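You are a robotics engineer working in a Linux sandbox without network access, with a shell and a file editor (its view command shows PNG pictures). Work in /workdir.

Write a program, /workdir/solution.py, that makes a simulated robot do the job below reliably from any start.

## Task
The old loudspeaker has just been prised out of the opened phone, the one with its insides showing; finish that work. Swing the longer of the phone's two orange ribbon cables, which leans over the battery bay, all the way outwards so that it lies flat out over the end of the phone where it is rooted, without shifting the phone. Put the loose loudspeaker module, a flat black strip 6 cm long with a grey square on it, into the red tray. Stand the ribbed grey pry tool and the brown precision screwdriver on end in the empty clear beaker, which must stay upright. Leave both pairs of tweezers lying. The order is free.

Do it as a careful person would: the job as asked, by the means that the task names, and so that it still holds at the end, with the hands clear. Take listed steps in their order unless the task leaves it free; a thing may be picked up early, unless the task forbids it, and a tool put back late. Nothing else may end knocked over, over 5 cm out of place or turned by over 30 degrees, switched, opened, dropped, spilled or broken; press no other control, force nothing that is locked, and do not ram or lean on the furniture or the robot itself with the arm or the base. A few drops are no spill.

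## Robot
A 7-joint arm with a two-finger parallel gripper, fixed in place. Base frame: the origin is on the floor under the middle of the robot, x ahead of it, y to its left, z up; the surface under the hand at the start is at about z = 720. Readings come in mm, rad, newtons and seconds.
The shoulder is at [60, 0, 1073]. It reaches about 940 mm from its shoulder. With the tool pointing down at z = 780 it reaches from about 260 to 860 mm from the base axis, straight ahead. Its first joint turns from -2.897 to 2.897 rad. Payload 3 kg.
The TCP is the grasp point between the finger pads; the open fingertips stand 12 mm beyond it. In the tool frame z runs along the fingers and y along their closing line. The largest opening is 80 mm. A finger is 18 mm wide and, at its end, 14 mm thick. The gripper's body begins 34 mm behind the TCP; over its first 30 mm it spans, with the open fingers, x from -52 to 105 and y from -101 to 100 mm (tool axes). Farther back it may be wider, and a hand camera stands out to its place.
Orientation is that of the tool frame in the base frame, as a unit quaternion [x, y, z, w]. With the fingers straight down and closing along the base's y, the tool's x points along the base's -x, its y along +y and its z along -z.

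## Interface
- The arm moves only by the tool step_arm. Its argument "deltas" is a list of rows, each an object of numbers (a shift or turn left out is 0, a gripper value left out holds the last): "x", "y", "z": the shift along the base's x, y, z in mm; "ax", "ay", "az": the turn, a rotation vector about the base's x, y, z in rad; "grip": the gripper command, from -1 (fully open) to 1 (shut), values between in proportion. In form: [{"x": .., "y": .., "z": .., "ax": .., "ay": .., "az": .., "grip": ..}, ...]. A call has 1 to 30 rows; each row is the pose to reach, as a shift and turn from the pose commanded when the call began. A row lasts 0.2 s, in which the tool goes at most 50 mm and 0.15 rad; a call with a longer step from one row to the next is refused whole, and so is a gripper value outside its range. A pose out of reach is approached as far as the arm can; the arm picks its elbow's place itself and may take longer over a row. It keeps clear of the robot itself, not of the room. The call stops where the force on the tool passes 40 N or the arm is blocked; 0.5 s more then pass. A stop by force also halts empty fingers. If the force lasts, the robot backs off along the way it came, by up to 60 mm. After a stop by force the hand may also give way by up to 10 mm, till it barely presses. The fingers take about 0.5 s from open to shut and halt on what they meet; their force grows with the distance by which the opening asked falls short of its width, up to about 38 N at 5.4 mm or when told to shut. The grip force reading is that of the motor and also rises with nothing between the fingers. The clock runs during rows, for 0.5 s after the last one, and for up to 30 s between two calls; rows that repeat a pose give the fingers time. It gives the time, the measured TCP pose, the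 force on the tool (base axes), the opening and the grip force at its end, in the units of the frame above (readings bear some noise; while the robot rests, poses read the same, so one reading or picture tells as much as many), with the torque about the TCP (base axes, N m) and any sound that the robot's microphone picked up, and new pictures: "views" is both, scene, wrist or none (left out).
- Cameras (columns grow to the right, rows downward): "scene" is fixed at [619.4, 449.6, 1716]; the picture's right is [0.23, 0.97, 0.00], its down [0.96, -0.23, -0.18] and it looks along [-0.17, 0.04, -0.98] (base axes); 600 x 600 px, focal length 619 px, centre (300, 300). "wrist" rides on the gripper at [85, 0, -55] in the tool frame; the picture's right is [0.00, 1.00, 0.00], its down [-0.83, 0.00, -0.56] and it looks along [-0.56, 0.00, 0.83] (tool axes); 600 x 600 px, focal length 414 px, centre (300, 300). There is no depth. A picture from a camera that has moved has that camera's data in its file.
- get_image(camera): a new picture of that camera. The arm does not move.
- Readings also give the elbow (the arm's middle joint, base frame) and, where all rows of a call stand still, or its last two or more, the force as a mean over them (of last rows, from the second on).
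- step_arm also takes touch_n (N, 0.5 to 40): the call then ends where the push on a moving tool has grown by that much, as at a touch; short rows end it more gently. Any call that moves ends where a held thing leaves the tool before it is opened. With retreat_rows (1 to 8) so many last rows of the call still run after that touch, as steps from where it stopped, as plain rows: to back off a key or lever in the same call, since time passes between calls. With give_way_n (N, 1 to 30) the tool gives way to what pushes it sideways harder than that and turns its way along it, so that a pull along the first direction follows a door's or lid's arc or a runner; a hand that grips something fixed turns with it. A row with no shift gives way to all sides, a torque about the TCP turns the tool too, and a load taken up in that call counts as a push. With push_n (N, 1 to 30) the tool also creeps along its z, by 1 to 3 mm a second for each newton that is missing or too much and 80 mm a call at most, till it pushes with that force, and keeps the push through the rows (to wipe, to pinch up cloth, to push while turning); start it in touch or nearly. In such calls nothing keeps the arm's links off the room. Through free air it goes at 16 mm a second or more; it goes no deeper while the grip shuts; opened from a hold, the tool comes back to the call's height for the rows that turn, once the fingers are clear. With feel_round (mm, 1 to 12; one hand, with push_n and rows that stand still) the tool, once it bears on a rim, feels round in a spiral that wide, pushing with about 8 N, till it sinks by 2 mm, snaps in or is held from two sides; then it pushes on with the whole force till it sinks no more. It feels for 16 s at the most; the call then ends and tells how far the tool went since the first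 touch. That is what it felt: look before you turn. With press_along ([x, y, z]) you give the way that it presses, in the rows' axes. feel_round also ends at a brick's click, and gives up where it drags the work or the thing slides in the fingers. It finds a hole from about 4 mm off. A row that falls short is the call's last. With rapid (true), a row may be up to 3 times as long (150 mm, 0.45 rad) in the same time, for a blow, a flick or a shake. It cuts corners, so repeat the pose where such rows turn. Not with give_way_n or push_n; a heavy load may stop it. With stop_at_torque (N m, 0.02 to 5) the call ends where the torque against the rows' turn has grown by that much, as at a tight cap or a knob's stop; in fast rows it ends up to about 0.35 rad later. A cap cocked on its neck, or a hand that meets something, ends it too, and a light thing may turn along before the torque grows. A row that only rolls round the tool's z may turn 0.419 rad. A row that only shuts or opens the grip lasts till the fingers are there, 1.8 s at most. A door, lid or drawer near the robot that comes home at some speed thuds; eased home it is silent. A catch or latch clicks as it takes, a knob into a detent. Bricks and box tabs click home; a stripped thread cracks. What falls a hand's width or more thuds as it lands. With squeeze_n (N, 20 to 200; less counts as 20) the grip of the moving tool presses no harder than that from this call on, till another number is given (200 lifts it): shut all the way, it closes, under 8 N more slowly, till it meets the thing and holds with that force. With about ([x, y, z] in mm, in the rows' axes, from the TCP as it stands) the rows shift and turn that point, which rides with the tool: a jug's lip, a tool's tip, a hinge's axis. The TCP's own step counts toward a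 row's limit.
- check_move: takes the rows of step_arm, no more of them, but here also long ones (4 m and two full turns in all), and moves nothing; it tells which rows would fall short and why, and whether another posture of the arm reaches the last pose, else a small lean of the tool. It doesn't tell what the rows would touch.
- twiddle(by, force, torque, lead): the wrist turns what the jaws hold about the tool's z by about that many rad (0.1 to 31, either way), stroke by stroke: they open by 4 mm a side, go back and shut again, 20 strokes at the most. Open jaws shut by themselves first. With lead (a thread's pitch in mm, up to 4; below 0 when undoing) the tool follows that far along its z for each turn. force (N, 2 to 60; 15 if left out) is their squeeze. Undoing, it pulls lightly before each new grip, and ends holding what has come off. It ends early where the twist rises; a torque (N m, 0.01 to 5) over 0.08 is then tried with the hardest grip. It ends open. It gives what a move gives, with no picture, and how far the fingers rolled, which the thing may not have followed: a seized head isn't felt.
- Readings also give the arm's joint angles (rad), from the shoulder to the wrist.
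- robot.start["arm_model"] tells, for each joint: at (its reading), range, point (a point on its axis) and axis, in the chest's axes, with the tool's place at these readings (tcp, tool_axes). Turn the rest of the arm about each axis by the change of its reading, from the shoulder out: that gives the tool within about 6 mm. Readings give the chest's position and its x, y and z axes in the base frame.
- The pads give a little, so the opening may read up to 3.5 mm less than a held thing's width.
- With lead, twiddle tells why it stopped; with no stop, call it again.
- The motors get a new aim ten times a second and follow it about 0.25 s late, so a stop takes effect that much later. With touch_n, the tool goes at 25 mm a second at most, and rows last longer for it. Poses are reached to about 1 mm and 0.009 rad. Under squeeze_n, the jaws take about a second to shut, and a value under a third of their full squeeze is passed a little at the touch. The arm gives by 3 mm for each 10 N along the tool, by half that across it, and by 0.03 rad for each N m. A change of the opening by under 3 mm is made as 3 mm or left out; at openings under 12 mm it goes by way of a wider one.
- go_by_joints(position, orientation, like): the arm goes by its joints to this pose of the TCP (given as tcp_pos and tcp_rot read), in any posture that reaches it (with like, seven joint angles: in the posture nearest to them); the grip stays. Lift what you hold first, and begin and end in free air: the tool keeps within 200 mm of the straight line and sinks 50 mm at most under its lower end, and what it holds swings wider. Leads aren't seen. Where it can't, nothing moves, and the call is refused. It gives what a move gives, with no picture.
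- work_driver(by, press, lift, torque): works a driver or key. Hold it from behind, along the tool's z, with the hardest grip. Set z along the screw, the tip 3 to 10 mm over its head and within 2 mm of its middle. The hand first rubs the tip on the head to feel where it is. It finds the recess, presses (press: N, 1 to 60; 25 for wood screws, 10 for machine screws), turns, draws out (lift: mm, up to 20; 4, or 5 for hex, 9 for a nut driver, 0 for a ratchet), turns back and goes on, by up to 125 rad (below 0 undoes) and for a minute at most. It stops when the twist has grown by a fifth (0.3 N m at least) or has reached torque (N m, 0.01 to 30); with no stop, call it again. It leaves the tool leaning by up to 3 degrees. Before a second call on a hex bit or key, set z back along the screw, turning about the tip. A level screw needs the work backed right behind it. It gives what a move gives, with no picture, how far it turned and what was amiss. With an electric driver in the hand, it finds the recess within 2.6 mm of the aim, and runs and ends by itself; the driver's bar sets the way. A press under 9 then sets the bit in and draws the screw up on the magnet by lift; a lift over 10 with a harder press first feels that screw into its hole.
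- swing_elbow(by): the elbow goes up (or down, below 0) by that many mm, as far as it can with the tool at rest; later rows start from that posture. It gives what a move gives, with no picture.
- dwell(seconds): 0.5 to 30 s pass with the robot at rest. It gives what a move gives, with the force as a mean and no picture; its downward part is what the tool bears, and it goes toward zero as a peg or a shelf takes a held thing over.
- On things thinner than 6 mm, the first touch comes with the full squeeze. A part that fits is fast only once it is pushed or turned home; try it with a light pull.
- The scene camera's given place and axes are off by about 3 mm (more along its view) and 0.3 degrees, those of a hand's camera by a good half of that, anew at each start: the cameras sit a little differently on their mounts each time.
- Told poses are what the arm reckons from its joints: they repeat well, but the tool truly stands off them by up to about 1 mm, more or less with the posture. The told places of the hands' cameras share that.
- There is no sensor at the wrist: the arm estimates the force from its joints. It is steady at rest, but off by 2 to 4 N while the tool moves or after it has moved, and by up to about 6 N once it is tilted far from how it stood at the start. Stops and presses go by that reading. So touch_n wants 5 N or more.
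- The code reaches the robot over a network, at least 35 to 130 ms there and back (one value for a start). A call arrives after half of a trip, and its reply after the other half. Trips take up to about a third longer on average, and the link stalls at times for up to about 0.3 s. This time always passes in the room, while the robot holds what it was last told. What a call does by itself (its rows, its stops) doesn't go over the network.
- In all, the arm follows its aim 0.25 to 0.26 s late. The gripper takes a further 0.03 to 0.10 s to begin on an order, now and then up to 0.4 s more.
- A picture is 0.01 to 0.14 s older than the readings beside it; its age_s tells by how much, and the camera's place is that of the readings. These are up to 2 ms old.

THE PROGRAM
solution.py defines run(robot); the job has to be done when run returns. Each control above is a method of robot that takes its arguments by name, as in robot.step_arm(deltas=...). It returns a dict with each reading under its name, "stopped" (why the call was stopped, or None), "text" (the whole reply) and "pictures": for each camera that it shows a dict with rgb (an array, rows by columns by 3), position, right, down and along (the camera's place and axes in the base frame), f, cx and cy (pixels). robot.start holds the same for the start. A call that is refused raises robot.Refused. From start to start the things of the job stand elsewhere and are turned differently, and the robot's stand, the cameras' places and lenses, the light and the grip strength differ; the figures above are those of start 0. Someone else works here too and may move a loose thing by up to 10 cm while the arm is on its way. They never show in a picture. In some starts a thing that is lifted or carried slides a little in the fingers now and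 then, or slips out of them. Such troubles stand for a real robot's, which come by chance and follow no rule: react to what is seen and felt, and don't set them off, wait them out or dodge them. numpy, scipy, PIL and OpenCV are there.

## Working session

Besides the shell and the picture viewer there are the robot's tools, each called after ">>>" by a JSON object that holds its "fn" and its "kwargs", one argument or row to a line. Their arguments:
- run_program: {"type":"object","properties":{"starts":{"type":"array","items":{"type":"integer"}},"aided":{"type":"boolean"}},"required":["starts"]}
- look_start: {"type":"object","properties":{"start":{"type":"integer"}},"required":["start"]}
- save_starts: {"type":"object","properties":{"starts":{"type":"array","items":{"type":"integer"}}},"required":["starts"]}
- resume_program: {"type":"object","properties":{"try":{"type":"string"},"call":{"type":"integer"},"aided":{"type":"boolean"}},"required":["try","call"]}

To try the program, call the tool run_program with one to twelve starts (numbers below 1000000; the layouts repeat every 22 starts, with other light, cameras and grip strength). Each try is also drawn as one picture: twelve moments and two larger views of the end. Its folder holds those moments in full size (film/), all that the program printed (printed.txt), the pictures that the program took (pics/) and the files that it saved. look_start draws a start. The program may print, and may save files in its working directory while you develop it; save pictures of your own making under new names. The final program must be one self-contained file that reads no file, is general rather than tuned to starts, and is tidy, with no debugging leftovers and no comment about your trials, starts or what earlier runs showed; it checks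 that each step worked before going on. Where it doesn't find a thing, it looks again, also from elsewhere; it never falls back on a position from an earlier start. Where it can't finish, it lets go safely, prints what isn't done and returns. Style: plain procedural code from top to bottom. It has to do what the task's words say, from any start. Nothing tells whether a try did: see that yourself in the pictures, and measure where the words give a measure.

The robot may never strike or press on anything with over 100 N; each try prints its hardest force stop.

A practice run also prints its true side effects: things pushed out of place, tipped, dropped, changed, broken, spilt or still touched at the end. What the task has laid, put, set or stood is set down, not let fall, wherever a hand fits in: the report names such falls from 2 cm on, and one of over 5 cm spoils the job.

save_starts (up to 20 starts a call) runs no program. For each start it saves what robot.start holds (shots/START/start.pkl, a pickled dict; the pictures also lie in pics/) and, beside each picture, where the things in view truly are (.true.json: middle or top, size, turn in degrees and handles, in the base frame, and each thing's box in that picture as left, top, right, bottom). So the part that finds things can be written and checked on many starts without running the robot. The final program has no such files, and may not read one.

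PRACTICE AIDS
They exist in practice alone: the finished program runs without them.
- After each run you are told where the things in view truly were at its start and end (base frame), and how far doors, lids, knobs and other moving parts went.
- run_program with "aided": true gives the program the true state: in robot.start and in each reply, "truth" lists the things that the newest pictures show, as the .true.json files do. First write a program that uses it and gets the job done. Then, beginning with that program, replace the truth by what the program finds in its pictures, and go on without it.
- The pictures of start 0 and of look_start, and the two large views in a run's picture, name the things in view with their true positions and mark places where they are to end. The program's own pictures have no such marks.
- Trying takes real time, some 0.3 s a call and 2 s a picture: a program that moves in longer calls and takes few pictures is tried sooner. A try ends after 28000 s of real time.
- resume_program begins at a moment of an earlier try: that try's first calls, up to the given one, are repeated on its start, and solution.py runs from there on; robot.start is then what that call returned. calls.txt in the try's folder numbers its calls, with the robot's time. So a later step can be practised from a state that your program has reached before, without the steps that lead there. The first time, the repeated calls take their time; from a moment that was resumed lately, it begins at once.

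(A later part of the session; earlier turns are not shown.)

```bash
cd /workdir; cat dev/c_see.py dev/d_find.py
```

```text
# ---------------------------------------------------------------- pictures

def project(view, points):
    """Columns and rows at which the view shows points."""
    offset = points - view.position
    depth = np.maximum(offset @ view.along, 1e-3)
    return (view.cx - 0.5 + view.f * (offset @ view.right) / depth,
            view.cy - 0.5 + view.f * (offset @ view.down) / depth)


def blur(image, sigma):
    return cv2.GaussianBlur(image.astype(np.float32), (0, 0), sigma)


def read_picture(job, picture, camera):
    """A picture as colours relative to the wood, with a fourth layer that is 0 where the hand is in the way."""
    view = SimpleNamespace(camera=camera, **{key: np.asarray(picture[key], float)
                                             for key in ("position", "right", "down", "along", "f", "cx", "cy")})
    logs = np.log(picture["rgb"].astype(np.float32) + 12)
    colours = np.dstack([logs[..., 1], logs[..., 0] - logs[..., 1], logs[..., 2] - logs[..., 1]])
    light, red, blue = np.moveaxis(blur(colours, 1.2), 2, 0)
    wood = (light > 4.2) & (red > -0.08) & (red < 0.33) & (blue > -0.75) & (blue < -0.17)
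    colours -= np.median(colours[wood], 0) if wood.sum() > 2000 else np.float32([5.2, 0.12, -0.38])
    small = cv2.resize(np.dstack([colours[..., 0] * wood, wood]).astype(np.float32), None, fx=0.2, fy=0.2,
                       interpolation=cv2.INTER_AREA)
    small = blur(small, 7)
    colours[..., 0] -= cv2.resize(small[..., 0] / (small[..., 1] + 0.01), wood.shape[::-1])
    free = np.ones(wood.shape, np.uint8)
    if camera == "wrist":
        view.position = job.place + job.frame @ job.camera_at
        finger = FINGER + [0, job.opening / 2, 0]
        for part in (finger, finger * [1, -1, 1], job.load):
            if len(part):
                outline = np.clip(np.column_stack(project(view, job.place + part @ job.frame.T)), -3000, 3000)
                cv2.fillConvexPoly(free, cv2.convexHull(outline.astype(np.int32)), 0)
        free = cv2.erode(free, np.ones((25, 25), np.uint8))
    view.layers = np.dstack([colours * free[..., None], free]).astype(np.float32)
    return view


def take(job, camera):
    return read_picture(job, job.robot.get_image(camera=camera)["pictures"][camera], camera)


def sample(view, points, layers=None):
    """The view's layers at a table of points."""
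    columns, rows = (np.clip(values, -9, 9999).astype(np.float32) for values in project(view, points))
    return cv2.remap(view.layers if layers is None else layers, columns, rows, cv2.INTER_LINEAR)


def camera_place(job, picture):
    """Where exactly the hand camera sits in the tool frame, judged by the edges of the black pads."""
    view = read_picture(job, picture, "wrist")
    light = blur(np.log(picture["rgb"].mean(2) + 12), 1.0)
    errors = np.array(list(product(np.arange(-7, 7.1, 0.5), repeat=3)))
    shades = []
    for margin in (0.6, -0.6):
        back, tip, root = PAD_FACE[0] + margin, PAD_FACE[1] + margin, PAD_FACE[2] - margin
        rim = np.vstack([np.linspace((9, back, -3), (9, back, 9), 12), np.linspace((9, 1, tip), (9, 8, tip), 6),
                         np.linspace((9, 4, root), (9, 8, root), 4)]) + [0, job.opening / 2, 0]
        rim = np.vstack([rim, rim * [1, -1, 1]])
        shades.append(sample(view, job.place + (rim - errors[:, None]) @ job.frame.T, light))
    scores = np.minimum(shades[0] - shades[1], 0.8).mean(1)
    return job.camera_at + errors[scores > 0.96 * scores.max()].mean(0)


def grid(centre, half, scale):
    """A square table of points on the table, its rows along y and its columns along x."""
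    ticks = np.arange(-round(half / scale), round(half / scale) + 1) * scale
    x, y = np.meshgrid(centre[0] + ticks, centre[1] + ticks)
    return np.dstack([x, y, np.full(x.shape, TABLE)])


def is_red(layers):
    return (layers[..., 1] > 0.3) & (layers[..., 2] > 0.1)


def is_clutter(layers):
    """Where something other than wood shows; glare and light shadows count as wood."""
    light, red, blue = layers[..., 0], layers[..., 1], layers[..., 2]
    return (light < -0.55) | (np.abs(red) > 0.2) | (blue < -0.35) | (blue > 0.22 + np.clip(light, 0, 0.12))


def outline(shape):
    """From and to along the shape, from and to across it."""
    bounds = np.array([patch[:4] for patch in shape.patches], float)
    return bounds[:, 0].min(), bounds[:, 1].max(), bounds[:, 2].min(), bounds[:, 3].max()


def stencil(view, shape, u, v, scale):
    """At a table of the shape's own coordinates: how it looks on wood, the weight and the number of the part."""
    margin = 1.5 * shape.scale + 2.5
    paint, weight = np.zeros(u.shape + (3,)), np.zeros(u.shape)
    start, end = outline(shape)[:2]
    parts = np.select([u < start, u > end], [0, 1], 2 + (u > 0) + 2 * (v > 0))
    for number, (u0, u1, v0, v1, colour) in enumerate(shape.patches):
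        along, across = np.minimum(u - u0, u1 - u), np.minimum(v - v0, v1 - v)
        cover = np.clip(along / scale + 0.5, 0, 1) * np.clip(across / scale + 0.5, 0, 1)
        paint += cover[..., None] * (colour - paint)
        weight = np.maximum(weight, np.clip((np.minimum(along, across) + margin) / scale, 0, 1))
        parts[cover >= 0.5] = 6 + number
    softness = 0.7 * (view.position[2] - TABLE) / view.f
    return blur(paint * EMPHASIS, max(0.3, softness / scale)), weight.astype(np.float32), parts


def colours_at(view, shape, points):
    """The colours that a shape is matched with at a table of points, and how well each is seen."""
    layers = sample(view, points + UP * shape.height)
    if shape is TRAY:
        foot = sample(view, points + UP * 0.4 * shape.height)
        colours = (is_red(layers) & (is_red(foot) | (foot[..., 3] < 0.5)))[..., None] * RED
    else:
        colours = np.clip(layers[..., :3], [-1.3, -0.35, -0.2], [0.15, 0.3, 0.5])
        if shape is not PHONE:                    # the tray's floor counts as wood
            colours *= ~is_red(layers)[..., None]
        if shape is DRIVER:                       # steel tools beside it must not count against it
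            colours *= ~((layers[..., :1] > -0.5) & (layers[..., 2:3] > 0.27))
    return (colours * EMPHASIS).astype(np.float32), 0.3 + 0.7 * layers[..., 3]


def guesses(view, shape, centre, half, count):
    """The places and headings within a square of the table at which the shape's stencil matches best."""
    own = grid((0, 0), np.hypot(*outline(shape)[1::2]) + 12, shape.scale)
    paint, weight, _ = stencil(view, shape, own[..., 0], own[..., 1], shape.scale)
    rim = len(weight) // 2
    points = grid(centre, half + rim * shape.scale, shape.scale)
    colours, seen = colours_at(view, shape, points)
    size = [fft.next_fast_len(len(points), True)] * 2
    spectra = fft.rfft2(np.stack([*np.moveaxis(colours, 2, 0), (colours ** 2).sum(2), seen]), size)
    points = points[rim:-rim, rim:-rim]
    best, best_heading = np.zeros(points.shape[:2]), np.zeros(points.shape[:2])
    for heading in np.arange(0, 2 * np.pi, np.pi / 32):
        spin = cv2.getRotationMatrix2D((rim, rim), -np.degrees(heading), 1)
        turned, mask = (cv2.warpAffine(image, spin, weight.shape) for image in (paint, weight))
        kernel = np.stack([*np.moveaxis(turned, 2, 0), np.ones_like(mask), (turned ** 2).sum(2)]) * mask
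        terms = spectra * fft.rfft2(kernel, size).conj()
        shared, total = fft.irfft2([terms[:3].sum(0), terms[3:].sum(0)], size)[:, :len(best), :len(best)]
        best_heading[shared > best * total] = heading
        best = np.maximum(best, shared / total)
    best *= blur(~is_clutter(sample(view, points)) | is_red(sample(view, points)), 45 / shape.scale) > 0.3
    found = []
    for _ in range(count):
        at = np.unravel_index(best.argmax(), best.shape)
        found.append(SimpleNamespace(place=points[at], heading=best_heading[at]))
        best[np.linalg.norm(points - points[at], axis=2) < 30] = 0
    return found


def refine(view, shape, guess):
    """The best match near a guess, with a score up to 1 that needs every part of the shape to look right."""
    scale, (u0, u1, v0, v1) = shape.scale / 2.5, outline(shape)
    u, v = np.meshgrid(np.arange(u0 - 10, u1 + 10, scale), np.arange(v0 - 10, v1 + 10, scale))
    paint, weight, parts = stencil(view, shape, u, v, scale)
    own = np.dstack([u, v, 0 * u])

    def placed(change):
        return guess.place + [change[0], change[1], 0], guess.heading + change[2] / u1

    def shown(change):
        place, heading = placed(change)
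        return colours_at(view, shape, place + own @ turn(UP * heading).T)

    def likeness(change):
        colours, seen = shown(change)
        total = (weight * ((colours ** 2).sum(2) + seen * (paint ** 2).sum(2))).sum()
        return 2 * (weight * (colours * paint).sum(2)).sum() / total

    simplex = np.vstack([np.zeros(3), shape.scale * np.eye(3)])
    change = optimize.minimize(lambda values: -likeness(values), simplex[0], method="Nelder-Mead",
                               options=dict(initial_simplex=simplex, xatol=0.15, maxfev=150)).x
    colours, seen = shown(change)
    clear = (weight > 0.5) & (seen > 0.9)
    masks = [clear & (parts == number) for number in np.unique(parts[clear])]
    pattern = 0.0
    if len(masks) > 0.6 * parts.max():
        got, wanted = (np.array([image[mask].mean(0) for mask in masks]) for image in (colours, paint))
        got, wanted = got - got.mean(0), wanted - wanted.mean(0)
        pattern = max(0.0, 2 * (got * wanted).sum() / (got ** 2 + wanted ** 2).sum())
    place, heading = placed(change)
    return SimpleNamespace(place=place, heading=heading, score=likeness(change) * pattern ** 2)


def profile(shape, spacing):
    """Places along a round tool, with its radius and colour there."""
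    u = np.arange(*outline(shape)[:2], spacing)
    radius, paint = np.zeros(len(u)), np.zeros((len(u), 3))
    for u0, u1, _, v1, colour in shape.patches:
        radius[(u >= u0) & (u < u1)], paint[(u >= u0) & (u < u1)] = v1, colour
    return u, radius, paint * EMPHASIS


def soundness(view, shape, thing):
    """From 0 to 1: whether each long part of a round tool shows, with its own colour and between two edges."""
    marks, hidden = [1.0], 0
    for u0, u1, _, radius, colour in shape.patches:
        if u1 - u0 < 10 or radius < 3:
            continue
        across = np.arange(-radius - 4, radius + 4.1, 0.25)
        own = np.stack(np.broadcast_arrays(np.linspace(u0 + 3, u1 - 3, 24)[:, None], across, shape.middle), -1)
        cuts = sample(view, thing.place + own @ turn(UP * thing.heading).T)
        cuts = cuts[(cuts[..., 3] > 0.99).all(1), :, :3]
        if len(cuts) < 8:
            hidden += 1
            continue
        cut = np.median(cuts, 0)
        miss = np.median(cut[np.abs(across) < radius / 2], 0) - colour
        steps = np.linalg.norm((cut[6:] - cut[:-6]) * EMPHASIS, axis=1)
        marks += [2 - np.linalg.norm((miss - (0.15, 0, 0)) / (0.6, 0.054, 0.096)),
                  10 * min(steps[:24].max(), steps[-24:].max()) - 0.5]
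    return max(0.0, min(*marks, 0.75 ** hidden))


def trace(view, shape, thing):
    """A round tool's place and heading, made exact by its two long edges and by the bands around it.

    Its colour and its rounded shading tell it from its shadow.
    """
    u, radius, paint = profile(shape, 0.5)
    lines = np.array(list(product(np.arange(-9, 9.1, 0.25), np.arange(-0.12, 0.121, 0.004))))
    axes = lines[:, :1] + lines[:, 1:] * u

    def filtered(place, heading, ticks, rise, sigma, order):
        own = np.stack(np.broadcast_arrays(*ticks, shape.middle + rise), -1)
        layers = sample(view, place + own @ turn(UP * heading).T)
        seen = ndimage.minimum_filter(layers[..., 3], 9)[..., None] > 0.99
        return ndimage.gaussian_filter(layers[..., :3] * EMPHASIS, sigma + (0,), order + (0,)) * seen

    def beside(image, share):
        return image[np.arange(len(u)), np.rint(100 + 4 * (axes + share * radius)).astype(int).clip(0, 200)]

    strip = u[:, None], np.arange(-100, 101) / 4
    colours, slopes = (filtered(thing.place, thing.heading, strip, 0.0, (4, 1.5), (0, order)) for order in (0, 1))
    edges = np.linalg.norm(slopes, axis=2) ** 0.25
    shading = np.sign(slopes[..., 0]) * np.sqrt(np.abs(slopes[..., 0]))
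    misfit = np.linalg.norm((colours - paint[:, None])[..., 1:], axis=2)
    sharpness = (beside(edges, -1) * beside(edges, 1)).sum(1)
    looks = (3 * (beside(shading, -0.6) - beside(shading, 0.6)) - sum(beside(misfit, k) for k in (-0.7, 0, 0.7))).sum(1)
    rough = axes[(sharpness + 0.08 * looks).argmax()]
    offset, slope = lines[(sharpness * (np.abs(axes - rough).max(1) < 3)).argmax()]
    place, heading = thing.place + offset * level(thing.heading + np.pi / 2), thing.heading + slope
    shifts = np.arange(-8, 8.1, 0.25)
    bands = filtered(place, heading, (u[:, None] + shifts, 0.0), 0.9 * radius[:, None], (2, 0), (1, 0))
    wanted = ndimage.gaussian_filter1d(paint, 2, axis=0, order=1)
    shift = shifts[(bands * wanted[:, None]).sum((0, 2)).argmax()]
    return SimpleNamespace(place=place + shift * level(heading), heading=heading, score=thing.score)


def search(view, shape, centre, half, count=1):
    """The likeliest places for a thing within a square of the table, best first."""
    if shape is BEAKER:
        return search_beaker(view, centre, half, count)
    found = []
    for guess in guesses(view, shape, centre, half, 1 if shape is TRAY else 4 + int(half / 60)):
        both_ways = [refine(view, shape, guess)]
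        if shape is PRY:
            both_ways.append(refine(view, shape, SimpleNamespace(place=guess.place - 23 * level(guess.heading),
                                                                 heading=guess.heading + np.pi)))
        thing = max(both_ways, key=lambda thing: thing.score)
        if shape in TOOLS and view.camera == "wrist":         # close by, the tweezers can be told from the tools
            thing = trace(view, shape, thing)
            thing.score *= max(soundness(view, shape, thing), 0.2)
        found.append(thing)
    found.sort(key=lambda thing: -thing.score)
    return [thing for k, thing in enumerate(found)
            if all(np.linalg.norm(thing.place - better.place) > 30 for better in found[:k])][:count]


def beaker_scores(view, places, gap):
    """How well the faint edges of the beaker's foot and rim show, for each of the places."""
    ring = np.column_stack([np.cos(np.arange(48) * np.pi / 24), np.sin(np.arange(48) * np.pi / 24), np.zeros(48)])
    eye = view.position
    smooth = blur(view.layers, max(0.6, 0.4 * gap * view.f / (eye[2] - TABLE)))
    light = np.where(is_clutter(smooth) | (smooth[..., 3] < 0.99), np.nan, smooth[..., 0]).astype(np.float32)
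    shades, tints = [], []
    for side in (-gap, gap):
        offsets = np.vstack([ring * (BEAKER_FOOT + side), ring * (BEAKER_RADIUS + 0.8 * side) + UP * BEAKER_HEIGHT])
        points = places[:, None] + offsets
        rays = (points - eye)[..., :2] / (eye[2] - points[..., 2:])
        spans = [np.linalg.norm(eye[:2] + rays * (eye[2] - TABLE - share * BEAKER_HEIGHT) - places[:, None, :2], axis=2)
                 - BEAKER_FOOT - share * (BEAKER_RADIUS - BEAKER_FOOT) for share in (0, 0.25, 0.5, 0.75, 1)]
        tints.append((np.min(spans, 0) < 0) & (np.max(spans, 0) > 0))
        shades.append(np.where(sample(view, points)[..., 3] > 0.99, sample(view, points, light), np.nan))
    expected = tints[1].astype(float) - tints[0]
    step = np.nan_to_num(np.clip((shades[0] - shades[1]) / 0.08, -1, 1))
    return (expected * step).sum(1) / np.maximum(np.abs(expected).sum(1), 48)


def search_beaker(view, centre, half, count=1):
    """The likeliest places for the beaker, best first."""
    points = grid(centre, half, 3.5)
    layers = sample(view, points)
    places = points[blur(~is_clutter(layers) * layers[..., 3], 7) > 0.4]
    if not len(places):
        return [SimpleNamespace(place=np.array(centre), heading=0.0, score=0.0)]
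    scores = np.hstack([beaker_scores(view, places[k:k + 5000], 3.0) for k in range(0, len(places), 5000)])
    nudges = np.array([(a, b, 0) for a, b in product(np.arange(-3, 3.1, 0.5), repeat=2)])
    found = []
    for _ in range(count):
        guess = places[scores.argmax()]
        fine = beaker_scores(view, guess + nudges, 2.5)
        close = fine >= fine.max() - 0.03
        found.append(SimpleNamespace(place=guess + nudges[close].mean(0), heading=0.0, score=fine.max()))
        scores[np.linalg.norm(places - guess, axis=1) < 50] = -1
    return sorted(found, key=lambda beaker: -beaker.score)


def walls_show(view, beaker):
    """From beside the beaker: how clearly both its walls show about where they should be, up to 1."""
    places = grid(beaker.place, 8, 0.5).reshape(-1, 1, 3)
    heights = np.arange(12, BEAKER_HEIGHT - 2, 2.0)[:, None]
    radii = np.interp(heights, (0, BEAKER_HEIGHT), (BEAKER_FOOT, BEAKER_RADIUS))
    x, y, _ = np.moveaxis(view.position - places, 2, 0)
    smooth = blur(view.layers, 1.5)
    scores = []
    for side in (-1, 1):
        angle = np.arctan2(y, x) + side * np.arccos(np.minimum(BEAKER_RADIUS / np.hypot(x, y), 1))
        outward = np.dstack([np.cos(angle), np.sin(angle), 0 * angle])
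        inner, outer = (sample(view, places + outward * (radii + gap) + UP * heights, smooth) for gap in (-1.2, 1.2))
        seen = (inner[..., 3] > 0.99) & (outer[..., 3] > 0.99) & (outer[..., 0] > -0.7)
        step = np.clip((outer[..., 0] - inner[..., 0]) / 0.06, -1, 1)
        scores.append((step * seen).sum(1) / np.maximum(seen.sum(1), 15))
    return np.minimum(*scores).max()


def standing(view, shape, beaker):
    """The best match for a tool on end in the beaker: points along its axis, and how clearly it shows."""
    u, radius, paint = profile(shape, 4.0)
    feet = grid(beaker.place, 35, 5.0).reshape(-1, 3)
    feet = feet[np.linalg.norm(feet - beaker.place, axis=1) < 34] + BEAKER_FLOOR * UP
    rests = np.array([beaker.place + reach * level(angle) + 108 * UP
                      for reach, angle in product((26, 33), np.arange(0, 2 * np.pi, 0.07))])
    ways = (rests[:, None] - feet).reshape(-1, 1, 3)
    ways /= np.linalg.norm(ways, axis=2, keepdims=True)
    axes = np.tile(feet, (len(rests), 1))[:, None] + ways * (outline(shape)[1] - u[:, None])
    sights = (axes - view.position) / np.linalg.norm(axes - view.position, axis=2, keepdims=True)
    sides = np.cross(ways, sights)
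    sideways = np.linalg.norm(sides, axis=2, keepdims=True) + 1e-6
    smooth = blur(view.layers[..., :3] * EMPHASIS, 1.5)
    middle = sample(view, axes, smooth)
    fitting = np.exp(-((middle - paint - TINT * EMPHASIS) ** 2 * [0.7, 3, 5]).sum(2))
    left, right = (np.linalg.norm(sample(view, axes + sides / sideways * way * 0.6 * radius[:, None], smooth)
                                  - sample(view, axes + sides / sideways * way * (radius[:, None] + 2), smooth), axis=2)
                   for way in (1, -1))
    evidence = fitting * np.minimum(np.minimum(left, right) / 0.4, 1) * np.minimum(sideways[..., 0] / 0.3, 1)
    scores = evidence[:, radius > 3].mean(1)
    return SimpleNamespace(axis=axes[scores.argmax()], score=scores.max())


# ---------------------------------------------------------------- finding things

def look(job, target, height, facing=None):
    """Takes a picture of the target with the hand camera; False if the arm can't get there."""
    pose = look_from(job, target, height, facing)
    if pose:
        travel(job, *pose)
        job.view = take(job, "wrist")
    return bool(pose)


def inspect(job, shape, target):
    """Looks down on the target with the hand camera; the thing, if it shows near there."""
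    target = np.array([target[0], target[1], TABLE])
    for _ in range(2):
        if not look(job, target, 360 if shape is TRAY else 250):
            return None
        thing = search(job.view, shape, target, 130)[0]
        miss = np.linalg.norm(thing.place - target)
        if thing.score < 0.6 * shape.least or miss < 45:
            break
        target = thing.place
    return thing if thing.score >= shape.least * (0.8 if miss < 6 else 1) else None


def places_to_look(job, shape, hint):
    """Where the thing should be, then where the scene camera suggests, then all over the bench."""
    if hint is not None:
        yield hint
    for guess in search(job.scene, shape, job.middle, BENCH, 5):
        if guess.score > 0.15:
            yield guess.place
    spots = grid(job.middle, BENCH, 20.0)
    wood = blur(~is_clutter(sample(job.scene, spots)), 3) > 0.35
    spots = spots[wood & (np.linalg.norm((spots - job.shoulder)[..., :2], axis=2) < 820)]
    while len(spots):
        near = np.linalg.norm(spots[:, None] - spots, axis=2) < 150
        best = near.sum(1).argmax()
        if near[best].sum() < 20:
            return
        yield spots[best]
        spots = spots[~near[best]]


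def locate(job, shape, hint=None):
    for target in places_to_look(job, shape, hint):
        thing = inspect(job, shape, target)
        if thing:
            if shape is not TRAY and outside(TRAY, job.tray, thing.place) < 0:
                thing.place = thing.place + TRAY_FLOOR * UP
            return thing
    raise RuntimeError(f"the {shape.name} is nowhere to be seen")


def own_coordinates(thing, points):
    return (points - thing.place) @ turn(UP * thing.heading)


def outside(shape, thing, points):
    """How far points lie outside the thing's outline, seen from above."""
    u0, u1, v0, v1 = outline(shape)
    own = own_coordinates(thing, points)
    return np.maximum(np.maximum(u0 - own[..., 0], own[..., 0] - u1), np.maximum(v0 - own[..., 1], own[..., 1] - v1))


def chart(mask, points):
    """A map of the distance from the marked ones among a grid's points."""
    scale = points[0, 1, 0] - points[0, 0, 0]
    field = ndimage.distance_transform_edt(~mask) - ndimage.distance_transform_edt(mask)
    return SimpleNamespace(corner=points[0, 0, :2], scale=scale, field=scale * field if mask.any() else field + 999)


def distance_on(plan, points):
    cells = np.rint((points[..., :2] - plan.corner) / plan.scale).astype(int).clip(0, len(plan.field) - 1)
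    return plan.field[cells[..., 1], cells[..., 0]]


def chart_bulky(job):
    """What is broader than a phone, or out of sight, is taken to stand high, except past a bare edge of the bench."""
    points = grid(job.middle, BENCH + 100, 2.5)

    def grown(mask, by):
        return chart(mask, points).field < by

    levels = []
    unknown = (outside(TRAY, job.tray, points) > 15) & (outside(PHONE, job.phone, points) > 15)
    for height in (BULKY_HEIGHT / 2, BULKY_HEIGHT):
        layers = sample(job.scene, points + height * UP)
        mask = (is_clutter(layers) | (layers[..., 3] < 0.9)) & unknown
        mask = grown(grown(blur(mask, 0.8) > 0.45, 15), -15)
        holes = ndimage.label(~mask)[0]
        levels.append(mask | (np.bincount(holes.ravel())[holes] < 800))
    mask = levels[0] & levels[1]
    pieces = ndimage.label(~mask)[0]
    bench = pieces == 1 + np.bincount(pieces.ravel())[1:].argmax()
    corners = cv2.convexHull(np.argwhere(bench)[:, ::-1].astype(np.int32))
    hull = cv2.fillConvexPoly(np.zeros(mask.shape, np.uint8), corners, 1) > 0
    past_edge = chart(bench, points).field < np.clip(chart(hull, points).field, 0, 200) + 15
    mask &= ~(past_edge & (layers[..., 3] > 0.9) & ~grown(hull, -15))
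    return chart(grown(grown(mask, -25), 27) & grown(grown(mask, -44), 75), points)


def chart_flat(job, shape, thing):
    """Everything that lies about the thing, from the hand camera where it has a good view."""
    points = grid(thing.place, 390, 1.5)
    near, far = sample(job.view, points + 3 * UP), sample(job.scene, points + 3 * UP)
    close = (near[..., 3] > 0.99) & (np.linalg.norm((points - job.view.position)[..., :2], axis=2) < 240)
    layers = np.where(close[..., None], near, far)
    mask = blur(is_clutter(layers) | (layers[..., 3] < 0.99), 0.8) > 0.45
    light = blur(job.view.layers[..., 0], 0.7)
    specks = cv2.morphologyEx(light, cv2.MORPH_BLACKHAT, np.ones((27, 27), np.uint8)) > 0.56
    specks = sample(job.view, points + UP, cv2.dilate(specks.astype(np.float32), np.ones((5, 5), np.uint8))) > 0.5
    away = (outside(shape, thing, points) > 4) & (outside(TRAY, job.tray, points) > 0)
    return chart((mask | ndimage.binary_dilation(specks & close & ~mask & away)) & away, points)


def draw_back(job):
    """Folds the arm, and swings it as far aside as it takes to give the scene camera a free view."""
    options = []
    for swing in (0, -0.3, 0.3, -0.6, 0.6, -0.9, -1.2):
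        heading = bearing(job.middle - job.shoulder) + swing
        place = job.shoulder + 330 * level(heading) - 60 * UP
        rays = place + np.outer((0, 300), UP) - job.eye
        hidden = job.eye + rays * (TABLE - job.eye[2]) / rays[:, 2:]
        room = np.linalg.norm(hidden - job.middle, axis=1).min()
        options.append((max(0, 370 - room) + 150 * abs(swing), place, hand_axes(heading)))
    travel(job, *min(options, key=lambda option: option[0])[1:])


def survey(job):
    """Charts the beaker, the tray and whatever else stands high."""
    draw_back(job)
    job.scene = take(job, "scene")
    job.scene.position = job.scene.position + job.scene_shift
    job.tray = search(job.scene, TRAY, job.middle, BENCH)[0]
    seen = search(job.scene, BEAKER, job.middle, BENCH)[0]
    if job.beaker is None or np.linalg.norm(seen.place - job.beaker.place) > 6:
        job.beaker = locate(job, BEAKER, seen.place)
        shift = job.beaker.place - seen.place
        if np.linalg.norm(shift) < 16:            # the scene camera sits a little off its told place
            job.scene_shift = job.scene_shift + shift
            job.scene.position = job.scene.position + shift
            job.tray.place = job.tray.place + shift
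    if job.tray.score < TRAY.least:
        job.tray = locate(job, TRAY)
    job.phone = search(job.scene, PHONE, job.middle, BENCH)[0]
    job.bulky = chart_bulky(job)
```

```bash
cd /workdir; cat dev/e_plan.py; cat dev/y_debug.py; cat tmp/lib.py tmp/ed.py
```

```text
# ---------------------------------------------------------------- choosing poses

def gaps(job, points):
    """How far points are from the beaker, the tray, bulky things, those if very tall, and flat things."""
    height = points[..., 2] - TABLE
    radius = np.linalg.norm((points - job.beaker.place)[..., :2], axis=-1)
    wall = np.interp(height, (0, BEAKER_HEIGHT), (BEAKER_FOOT, BEAKER_RADIUS)) - 2
    bulky = distance_on(job.bulky, points)
    sideways = (np.maximum(radius - BEAKER_RADIUS, wall - radius), np.abs(outside(TRAY, job.tray, points) + 4) - 4,
                bulky, bulky, distance_on(job.flat, points))
    tops = (BEAKER_HEIGHT, TRAY_HEIGHT, BULKY_HEIGHT, 160, 9)
    return np.stack([np.where((side > 0) & (height > top), np.hypot(side, height - top), np.maximum(side, height - top))
                     for side, top in zip(sideways, tops)], -1)


def crowding(least_gaps):
    """The cost of coming that near to each kind of thing; meeting the beaker or the tray is out of the question."""
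    costs = np.maximum(0, [10, 8, 7, 0, 2] - least_gaps) ** 2 * [0.15, 0.12, 0.08, 0.0002, 0.15]
    return costs.sum(-1) + 99 * (least_gaps[..., :2] < (0.5, 2)).any(-1)


def strain(job, joints):
    """The cost of postures with the elbow folded tightly or the hand rolled nearly to its end."""
    roll = np.abs(joints[..., 6] - job.model["range"][6].mean())
    return 4 * (np.maximum(0, joints[..., 3] - 2.5) + np.maximum(0, roll - 2.4))


def cheapest(job, options, load_margin=0.0):
    """Of options with poses, an opening and a cost, the best that the arm reaches with hand, load and forearm clear.

    After a failure, places that were tried before cost more, and tighter places are taken into account.
    """
    starts = np.array([option.poses[0][0] for option in options])
    repeats = (np.linalg.norm(starts[:, None] - job.tried, axis=2) < 7).sum(1)
    for option, count in zip(options, repeats):
        option.cost += 2.0 * count
    options = sorted(options, key=lambda option: option.cost)
    best, best_cost = None, 15.0 + 2.0 * repeats.max() + 6.0 * job.attempt
    for first in range(0, len(options), 150):
        batch = [option for option in options[first:first + 150] if option.cost < best_cost]
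        if not batch:
            break
        places, frames = (np.array([[pose[k] for pose in option.poses] for option in batch]) for k in (0, 1))
        to_base = np.swapaxes(frames, 2, 3)
        hands = np.array([hand_shape(option.opening) for option in batch])
        least = gaps(job, places[:, :, None] + hands[:, None] @ to_base).min((1, 2))
        if len(job.load):
            loads = places[:, :1, None] + job.load @ to_base[:, :1]
            least = np.minimum(least, gaps(job, loads).min((1, 2)) - load_margin)
        over_table = (places[:, :, None] + HAND_BODY @ to_base)[..., 2].min((1, 2)) - TABLE
        costs = [option.cost for option in batch] + crowding(least) + 0.3 * np.maximum(0, 8 - over_table) ** 2
        hopeful = np.flatnonzero(costs < best_cost)
        if not len(hopeful):
            continue
        joints, reached = postures(job, places[hopeful].reshape(-1, 3), frames[hopeful].reshape(-1, 3, 3))
        elbow, wrist, flange = np.moveaxis(forward(job, joints)[2][:, (3, 5, 6)], 1, 0)
        arm = np.stack([flange] + [wrist + (elbow - wrist) * share for share in (0, 0.15, 0.3, 0.5)], 1)
        arm = (arm[:, :, None] + 65 * np.vstack([np.eye(3), -np.eye(3)])).reshape(len(hopeful), -1, 3)
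        joints = joints.reshape(len(hopeful), -1, 7)
        leaps = np.abs(np.diff(joints, axis=1)).max((1, 2), initial=0)
        costs = (costs[hopeful] + crowding(gaps(job, arm).min(1) - [10, 10, 10, 10, 20]) + strain(job, joints).max(1)
                 + 99 * (~reached.reshape(len(hopeful), -1).all(1) | (leaps > 3.0)))
        if costs.min() < best_cost:
            best, best_cost = batch[hopeful[costs.argmin()]], costs.min()
    check(best, "there is no room for the hand")
    job.tried = np.vstack([job.tried, best.poses[0][0]])
    return best


def carried(pose, thing, to):
    """The pose after moving along with a thing from one place and heading to another."""
    spin = turn(UP * (to.heading - thing.heading))
    return to.place + spin @ (pose[0] - thing.place), spin @ pose[1]


def grasp_pose(spot, frame, opening, height):
    """The pose with the fingertips on the table in which the pads meet a thing of that height at the spot."""
    lowest = (hand_shape(opening)[:2 * len(FINGER)] @ frame[2]).min()
    pad = PAD @ frame.T
    miss = np.abs(pad[:, 2] - lowest - height)
    contact = pad[miss < miss.min() + 0.7].mean(0)
    return spot - [contact[0], contact[1], lowest], frame


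def speaker_grasps(thing):
    """Ways to take the loudspeaker by its sides or ends; only a nearly upright hand fits into the tray.

    Fingers that close on it askew turn it as they close, which works best when they stand upright.
    """
    options = []
    for quarter, skew, lean in product(range(4), np.arange(-6, 7) * 0.125, np.arange(-0.87, 0.6, 0.087)):
        if quarter % 2 and abs(skew) > 0.4:
            continue
        width = 59.0 if quarter % 2 else SPEAKER.width
        opening = min(width + 14 + 30 * abs(skew), 79.0)
        frame = hand_axes(thing.heading + quarter * np.pi / 2 + skew, lean)
        place = grasp_pose(thing.place, frame, opening, SPEAKER.middle)[0]
        cost = 2 * abs(lean) + abs(skew) * (4 + 20 * abs(lean)) + quarter % 2
        options += [SimpleNamespace(poses=[(place + hold * level(thing.heading), frame)], opening=opening, width=width,
                                    cost=cost + 0.03 * abs(hold), final=abs(lean) < 0.36)
                    for hold in ((0,) if quarter % 2 or abs(skew) > 0.3 else SPEAKER.holds)]
    return options


def tool_grasps(shape, thing, draw=0.0):
    """Ways to take a tool, then drawing it back; only a slanting hold near its top can stand it in the beaker."""
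    along = level(thing.heading)
    options = []
    for side, lean, roll in product((0, np.pi), np.arange(-0.87, 0.6, 0.087), np.arange(-5, 6) * 0.047):
        opening = shape.width + max(7.5, 13 - 50 * abs(roll))
        bite = shape.middle - (opening / 2 + 14) * abs(roll)
        if bite < 1.2:
            continue
        frame = hand_axes(thing.heading + side, lean, roll)
        place = grasp_pose(thing.place, frame, opening, shape.middle)[0]
        forwards = np.arcsin(frame[:, 2] @ along)
        for hold in shape.holds:
            final = hold <= shape.top and forwards > 0.5 and bite > 4
            cost = 0.4 * (shape.middle - bite)
            if final:
                cost += 3 * abs(forwards - 0.76) + 0.05 * (hold - shape.holds[0])
            else:
                cost += abs(lean) + 0.01 * abs(hold + 15)
            poses = [(place + hold * along, frame)]
            if draw:
                poses.append((place + (hold - draw) * along + (1 + 15 * abs(roll)) * UP,
                              hand_axes(thing.heading + side, lean, 1.6 * roll)))
            options.append(SimpleNamespace(poses=poses, opening=opening, width=shape.width, cost=cost, final=final))
    return options


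def grasps(job, shape, thing):
    """Ways to take a thing; the pry tool is drawn out from under whatever lies on its blade."""
    if shape is SPEAKER:
        return speaker_grasps(thing)
    blade = thing.place + np.outer((55, 65, 75), level(thing.heading))
    return tool_grasps(shape, thing, 24.0 if shape is PRY and distance_on(job.flat, blade).min() < 14 else 0.0)


def choose_drag(job, shape, thing):
    """Poses in which an edge of the shut fingertips bears across a thing and draws it lengthwise into the open."""
    along = level(thing.heading)
    options = []
    for stroke in (-90, -60, -35, 35, 60, 90):
        shift = stroke / 2 if shape is SPEAKER else stroke            # the flat strip slips under the fingers
        track = thing.place + np.outer(outline(shape)[stroke > 0] + np.linspace(0.1, 1, 20) * shift, along)
        room, clearance = gaps(job, thing.place + shift * along)[:3].min(), gaps(job, track).min(0)
        cost = 0.05 * max(0, 120 - room) + 0.3 * np.clip(5 - clearance[4], 0, 15) + 99 * (clearance[:2].min() < 0)
        for skew, lean in product(ALL_ROUND, (0, -0.25, 0.25, -0.5, 0.5, -0.75)):
            if shape is SPEAKER or not lean or abs(np.cos(skew)) > 0.45:
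                frame = hand_axes(thing.heading + skew, lean)
                place = grasp_pose(thing.place + 2 * shape.middle * UP, frame, 0.0, 0.0)[0]
                options += [SimpleNamespace(poses=[(place + (hold + k * stroke) * along, frame) for k in (0, 0.5, 1)],
                                            cost=cost + abs(lean) + 0.02 * hold * np.sign(stroke), opening=0.0,
                                            place=thing.place + shift * along) for hold in shape.holds]
    return cheapest(job, options)


def choose_free_spot(job, shape, thing, grasp):
    """A pose that lays the held thing on bare wood, where a final grasp has room."""
    spots = grid(thing.place, 330, 15.0).reshape(-1, 3)
    spots = spots[(gaps(job, spots)[:, 0] > 40) & (outside(TRAY, job.tray, spots) > 40)]
    spots = spots[distance_on(job.flat, spots) > 12]
    u0, u1, v0, v1 = outline(shape)
    footprint = block((u0, u1), (v0, v1), (0, 0), 5)
    regrasp = min(grasps(job, shape, thing), key=lambda option: (not option.final, option.cost)).poses[0]
    options = []
    for twist in ALL_ROUND - np.pi:
        room = distance_on(job.flat, spots[:, None] + footprint @ turn(UP * (thing.heading + twist)).T).min(1)
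        costs = (0.012 * np.maximum(0, 26 - room) ** 2 + 0.004 * np.linalg.norm(spots - thing.place, axis=1)
                 + 0.3 * abs(twist))
        for k in np.flatnonzero(room > 4):
            to = SimpleNamespace(place=spots[k], heading=thing.heading + twist)
            options.append(SimpleNamespace(poses=[carried(grasp.poses[0], thing, to), carried(regrasp, thing, to)],
                                           opening=grasp.width + 14, cost=costs[k], place=to.place))
    check(options, "there is no free spot on the table")
    return cheapest(job, options)


def choose_spot_in_tray(job, thing, grasp):
    """A pose that lays the held loudspeaker on the tray's floor, best one that is reached low over the rim."""
    options = []
    for along, across, twist in product((0, -25, 25, -55, 55), (0, -25, 25, -50, 50), ALL_ROUND):
        spot = job.tray.place + turn(UP * job.tray.heading) @ [along, across, TRAY_FLOOR]
        place, frame = carried(grasp.poses[0], thing, SimpleNamespace(place=spot, heading=job.tray.heading + twist))
        cost = (0.006 * np.hypot(along, across) + 0.1 * np.linalg.norm(turn_between(job.frame, frame))
                + 0.015 * (skimming(job, place, frame, thinning=3) - place)[2])
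        for tilt in (0, 0.15, 0.3):
            tilted = turn(np.cross(level(bearing(spot - job.shoulder)), UP) * tilt) @ frame
            lowest = (np.vstack([job.load, hand_shape(grasp.width)]) @ tilted[2]).min()
            options.append(SimpleNamespace(poses=[(np.array([*place[:2], spot[2] - lowest]), tilted)], place=spot,
                                           opening=grasp.width + 12, cost=cost + 10 * tilt))
    return cheapest(job, options, load_margin=10.0)


def choose_spot_in_beaker(job, foot, down):
    """A pose that holds the tool on end in the beaker, leaning a little away from the hand.

    The tool's lower end and its direction are given in the tool frame.
    """
    taken = job.beaker.place + np.vstack([np.zeros((0, 3)), *job.stood.values()])
    across = UP - down[2] * down
    across /= np.linalg.norm(across)
    own = np.column_stack([down, across, np.cross(down, across)])
    options = []
    for heading, tilt in product(ALL_ROUND, (0.08, 0.16, 0.24)):
        ahead = level(heading)
        left = np.cross(UP, ahead)
        frame = turn(left * tilt) @ np.column_stack([-UP, ahead, -left]) @ own.T
        aside = np.linalg.norm(turn_between(job.frame, frame))
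        for back, side, drop in product((4, 11, 18), (0, -15, 15) if len(taken) else (0,), (0, 4, 8, 11, 14, 17, 24)):
            spot = job.beaker.place - back * ahead + side * left + (BEAKER_FLOOR + drop) * UP
            shaft = spot + np.outer((0, 40, 80, 120), ahead * tilt)
            near = np.linalg.norm((taken[:, None] - shaft)[..., :2], axis=2).min(initial=99)
            cost = 0.4 * drop + 0.02 * back + 0.1 * aside + 0.03 * max(0, 17 - near) ** 2
            poses = [(at - frame @ foot, frame) for at in (spot, np.array([*spot[:2], CEILING + 20]))]
            options.append(SimpleNamespace(poses=poses, cost=cost, drop=drop, opening=20.0))
    return cheapest(job, options, load_margin=5.0)


def cable_point(phone, angle, radius):
    """A point of the straight cable when it stands at that angle from lying flat outwards."""
    own = np.stack([np.cos(angle), 0.15 + 0.12 * np.cos(angle), np.sin(angle)], -1) * np.expand_dims(radius, -1)
    return phone.place + (HINGE + own) @ turn(UP * phone.heading).T


def sweep_pose(phone, degrees, radius, lean, roll, spin, last_spin):
    """The pose of the shut fingers at a point of the sweep. They start out slanting and end upright."""
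    share = np.clip((150 - degrees) / 75, 0, 1)
    frame = (hand_axes(phone.heading + np.pi, -lean * (1 - share), roll * (1 - share))
             @ turn(UP * (spin + (last_spin - spin) * share)))
    return cable_point(phone, np.radians(degrees), radius) - 12 * frame[:, 2], frame


def choose_sweep(job, phone):
    """Poses that slip the fingertips under the cable's free end, swing it over and smooth it down."""
    arc = [(165, 102), (162, 89)] + [(a, np.interp(a, (0, 30, 90, 160), (46, 55, 72, 76))) for a in range(160, 0, -6)]
    arc.append((1, 46))
    options = []
    for lean, roll, spin, extra in product((0.7, 0.58, 0.46, 0.34), (0, -0.2, 0.2, -0.4, 0.4),
                                           (0, -0.4, 0.4, -0.8, 0.8), (0, -0.5, 0.5, -1.0, 1.0)):
        hand = lean, roll, spin, spin + extra
        options.append(SimpleNamespace(poses=[sweep_pose(phone, *arc[k], *hand) for k in (0, 2, 5, 9, 14, 22, -1)],
                                       cost=10 * (0.7 - lean) + 4 * abs(roll) + 2.5 * abs(spin) + 0.5 * abs(extra),
                                       opening=0.0, hand=hand))
    hand = cheapest(job, options).hand
    return [sweep_pose(phone, *station, *hand) for station in arc]


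# ---- development logging (never part of the final program)
import pickle as _pk, time as _tm, traceback as _tb
np.set_printoptions(precision=1, suppress=True, linewidth=200)
_log = open("log.txt", "w"); _J = [None]; _views = []
_NAMES = {"opened phone": "wide orange flat cable", "loudspeaker": "old loudspeaker module", "screwdriver": "precision screwdriver",
          "pry tool": "ribbed pry tool", "beaker": "clear water beaker", "red tray": "red job tray"}
def _say(*a):
    print("%5.0f" % (_J[0].reply["clock"] if _J[0] else 0), *a, file=_log, flush=True)
def _wrap(name, after):
    f = globals()[name]
    def g(*a, **k):
        try:
            r = f(*a, **k)
        except RuntimeError as e:
            _say("  !", name, e); raise
        try: after(r, *a, **k)
        except Exception: _say(_tb.format_exc())
        return r
    globals()[name] = g
_note = note
def note(job, reply):
    _J[0] = job; _note(job, reply)
    if reply.get("stopped") and "as much as was asked" not in reply["stopped"]: _say("  STOP", reply["stopped"][:150], job.place, job.opening, reply["ft_force"], np.round(job.joints, 2).tolist())
_last = {}
def take(job, camera):
    r = job.robot.get_image(camera=camera); pic = r["pictures"][camera]
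    job.truth = {t["name"]: t for t in r.get("truth") or []}
    for n in _NAMES.values():
        if n in job.truth:
            t = job.truth[n]; now = (t["centre"], t.get("yaw"), t.get("tilt"), t.get("now"))
            if n in _last and (np.abs(np.subtract(now[0], _last[n][0])).max() > 2.5): _say("    truth", n, now, t.get("foot_top_z"))
            if n not in _last or np.abs(np.subtract(now[0], _last[n][0])).max() > 2.5: _last[n] = now
    view = read_picture(job, pic, camera)
    view.number = len(_views)
    _views.append(dict(camera=camera, pic=pic, truth=r.get("truth"), place=job.place, frame=job.frame, opening=job.opening, load=job.load, camera_at=job.camera_at, clock=job.reply["clock"]))
    return view
def _err(job, shape, thing):
    t = job.truth.get(_NAMES[shape.name])
    if not t or shape is PHONE: return ""
    c = np.array(t["centre"]) - (5 * level(np.radians(t["yaw"] + 180)) if shape is DRIVER else 0)
    return "err %s" % own_coordinates(thing, c)[:2]
def _search(r, view, shape, centre, half, count=1):
    _say("  search", shape.name, "v%d" % view.number, "scene" if half > 400 else "wrist", " ".join("%.2f" % t.score for t in r), r[0].place[:2], "%.0f" % np.degrees(r[0].heading), _err(_J[0], shape, r[0]))
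_wrap("search", _search)
_wrap("confirm", lambda r, job, shape, thing: _say("  confirm", shape.name, "v%d %.2f" % (job.view.number, r.score), own_coordinates(thing, r.place)[:2], "%.3f" % (r.heading - thing.heading), _err(job, shape, r)))
_wrap("cheapest", lambda r, job, *a, **k: _say("  plan %.1f" % r.cost, np.minimum(np.min([gaps(job, p + hand_shape(r.opening) @ f.T).min(0) for p, f in r.poses], 0), 99), "z", np.round(r.poses[0][1][:, 2] * 100).astype(int), "roll %.2f" % r.poses[0][1][2, 1], r.poses[0][0],
      {k: np.round(np.array(v, float), 2).tolist() for k, v in vars(r).items() if k in ("final", "drop", "hand", "opening")}))
_wrap("lower", lambda r, job, place, beyond: _say("  lower %.1f" % r, "touch" if job.reply["stopped"] else "free", job.reply["ft_force"]))
_wrap("grip", lambda r, job, opening: _say("  grip", opening, "->", job.opening, job.reply["grasp_force"], np.round(job.joints, 2).tolist()))
_wrap("cable_angle", lambda r, job, shape: _say("  cable %.1f" % r, "v%d" % (len(_views) - 1), job.truth.get("wide orange flat cable", {}).get("now")))
_wrap("standing", lambda r, view, shape, beaker: _say("  standing", shape.name, "v%d %.2f" % (view.number, r.score), (r.axis[-1] - beaker.place)[:2], (r.axis[0] - beaker.place)[:2]))
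_wrap("doubt", lambda r, job, ok, place, trouble: ok or _say("  doubt yields", trouble))
_sound = soundness
def soundness(view, shape, thing):
    r = _sound(view, shape, thing)
    if _J[0].opening < 14 and _J[0].place[2] < TABLE + 35: _say("  sound", shape.name, "v%d %.2f" % (view.number, r), _err(_J[0], shape, thing))
    return r
_wrap("walls_show", lambda r, view, beaker: _say("  walls v%d %.2f" % (view.number, r)))
def _route(r, job, place, frame):
    if job.width: _say("  route", *["%.0f" % ((p + job.load @ f.T)[:, 2].min() - TABLE) for p, f in r[0]])
_wrap("route", _route)
for _n in ("survey", "swing_cable", "stow_speaker", "stand_tool", "put_back", "free_hand", "check_cable", "check_speaker", "check_tool"):
    _wrap(_n, lambda r, *a, _n=_n: _say(_n, "done", "cpu %.0f" % _tm.process_time()))
    globals()[_n].__name__ = _n
_run = run
def run(robot):
    g = robot.go_by_joints
    def gj(**k):
        _say("  go_by_joints", _J[0].joints, np.array(k["like"]), _J[0].place, np.array(k["position"])); return g(**k)
    try: robot.go_by_joints = gj
    except Exception: pass
    try: _run(robot)
    finally:
        for v in _views:
            v["pic"] = dict(v["pic"]); v["pic"]["png"] = cv2.imencode(".png", v["pic"].pop("rgb"))[1]
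        _pk.dump(_views, open("views.pkl", "wb"))
import sys,glob,pickle,numpy as np
sys.path.insert(0,'tmp'); sys.path.insert(0,'.')
from views import load
np.set_printoptions(precision=2,suppress=True,linewidth=200)
exec(''.join(open(f'dev/{n}.py').read() for n in 'a_head b_arm c_see d_find e_plan f_steps'.split()))
NAMES={"opened phone": "wide orange flat cable", "loudspeaker": "old loudspeaker module", "screwdriver": "precision screwdriver","pry tool": "ribbed pry tool", "beaker": "clear water beaker", "red tray": "red job tray"}
_load=load
def load(r):
    V=_load(r)
    if 'camera_at' not in V[0]:
        v=next(v for v in V if v['camera']=='wrist')
        at=camera_place(SimpleNamespace(**v,camera_at=CAMERA_AT),v['pic'])
        for v in V: v['camera_at']=at
    return V
def view_of(v): return read_picture(SimpleNamespace(**v),v['pic'],v['camera'])
def truth(v,shape):
    for t in v['truth'] or []:
        if t['name']==NAMES[shape.name]: return t
def true_thing(v,shape):
    t=truth(v,shape)
    if not t: return None
    h=np.radians(t.get('yaw') or 0)+(np.pi if shape is DRIVER else 0)
    c=np.array([*t['centre'][:2],TABLE])-(5*level(h) if shape is DRIVER else 0)
    return SimpleNamespace(place=c,heading=h,z=t['centre'][2])
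def runs(*ps): return [r.split('/')[1] for p in ps for r in sorted(glob.glob(f'runs/{p}_start*')) if glob.glob(r+'/views.pkl')]
import json
def newjob():
    st=pickle.load(open('shots/0/start.pkl','rb'))
    model={k:np.array(v,float) for k,v in st['arm_model'].items()}; chest=np.array(st['chest position'],float)
    job=SimpleNamespace(model=model,chest=chest,shoulder=chest+model['point'][1],scene_shift=np.zeros(3),camera_at=CAMERA_AT,load=np.zeros((0,3)),width=0.0,hints={},stood={},tried=np.zeros((0,3)),doubted={},attempt=0)
    note(job,st); return job
def saved(job,run,name,opening=22.0):
    p=json.load(open(f'runs/{run}/pics/{name}.json')); p['rgb']=cv2.imread(f'runs/{run}/pics/{name}.png')[...,::-1].copy()
    cam=name.split('_')[1]
    if cam=='wrist':
        own=np.array([[0,1,0],np.cross(CAMERA_ALONG,[0,1,0]),CAMERA_ALONG]); job.frame=np.array([p['right'],p['down'],p['along']]).T@own
        job.place=np.array(p['position'])-job.frame@CAMERA_AT; job.opening=opening
    else:
        eye,s=np.array(p['position']),np.array(p['along']); job.middle=eye+s*(TABLE-eye[2])/s[2]
    return read_picture(job,p,cam)
def sub(f,a,b):
    s=open(f).read(); assert s.count(a)==1,(f,a,s.count(a)); open(f,'w').write(s.replace(a,b))
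H,B,C,D,E,F=[f'/workdir/dev/{n}.py' for n in 'a_head b_arm c_see d_find e_plan f_steps'.split()]
Y='/workdir/dev/y_debug.py'
```

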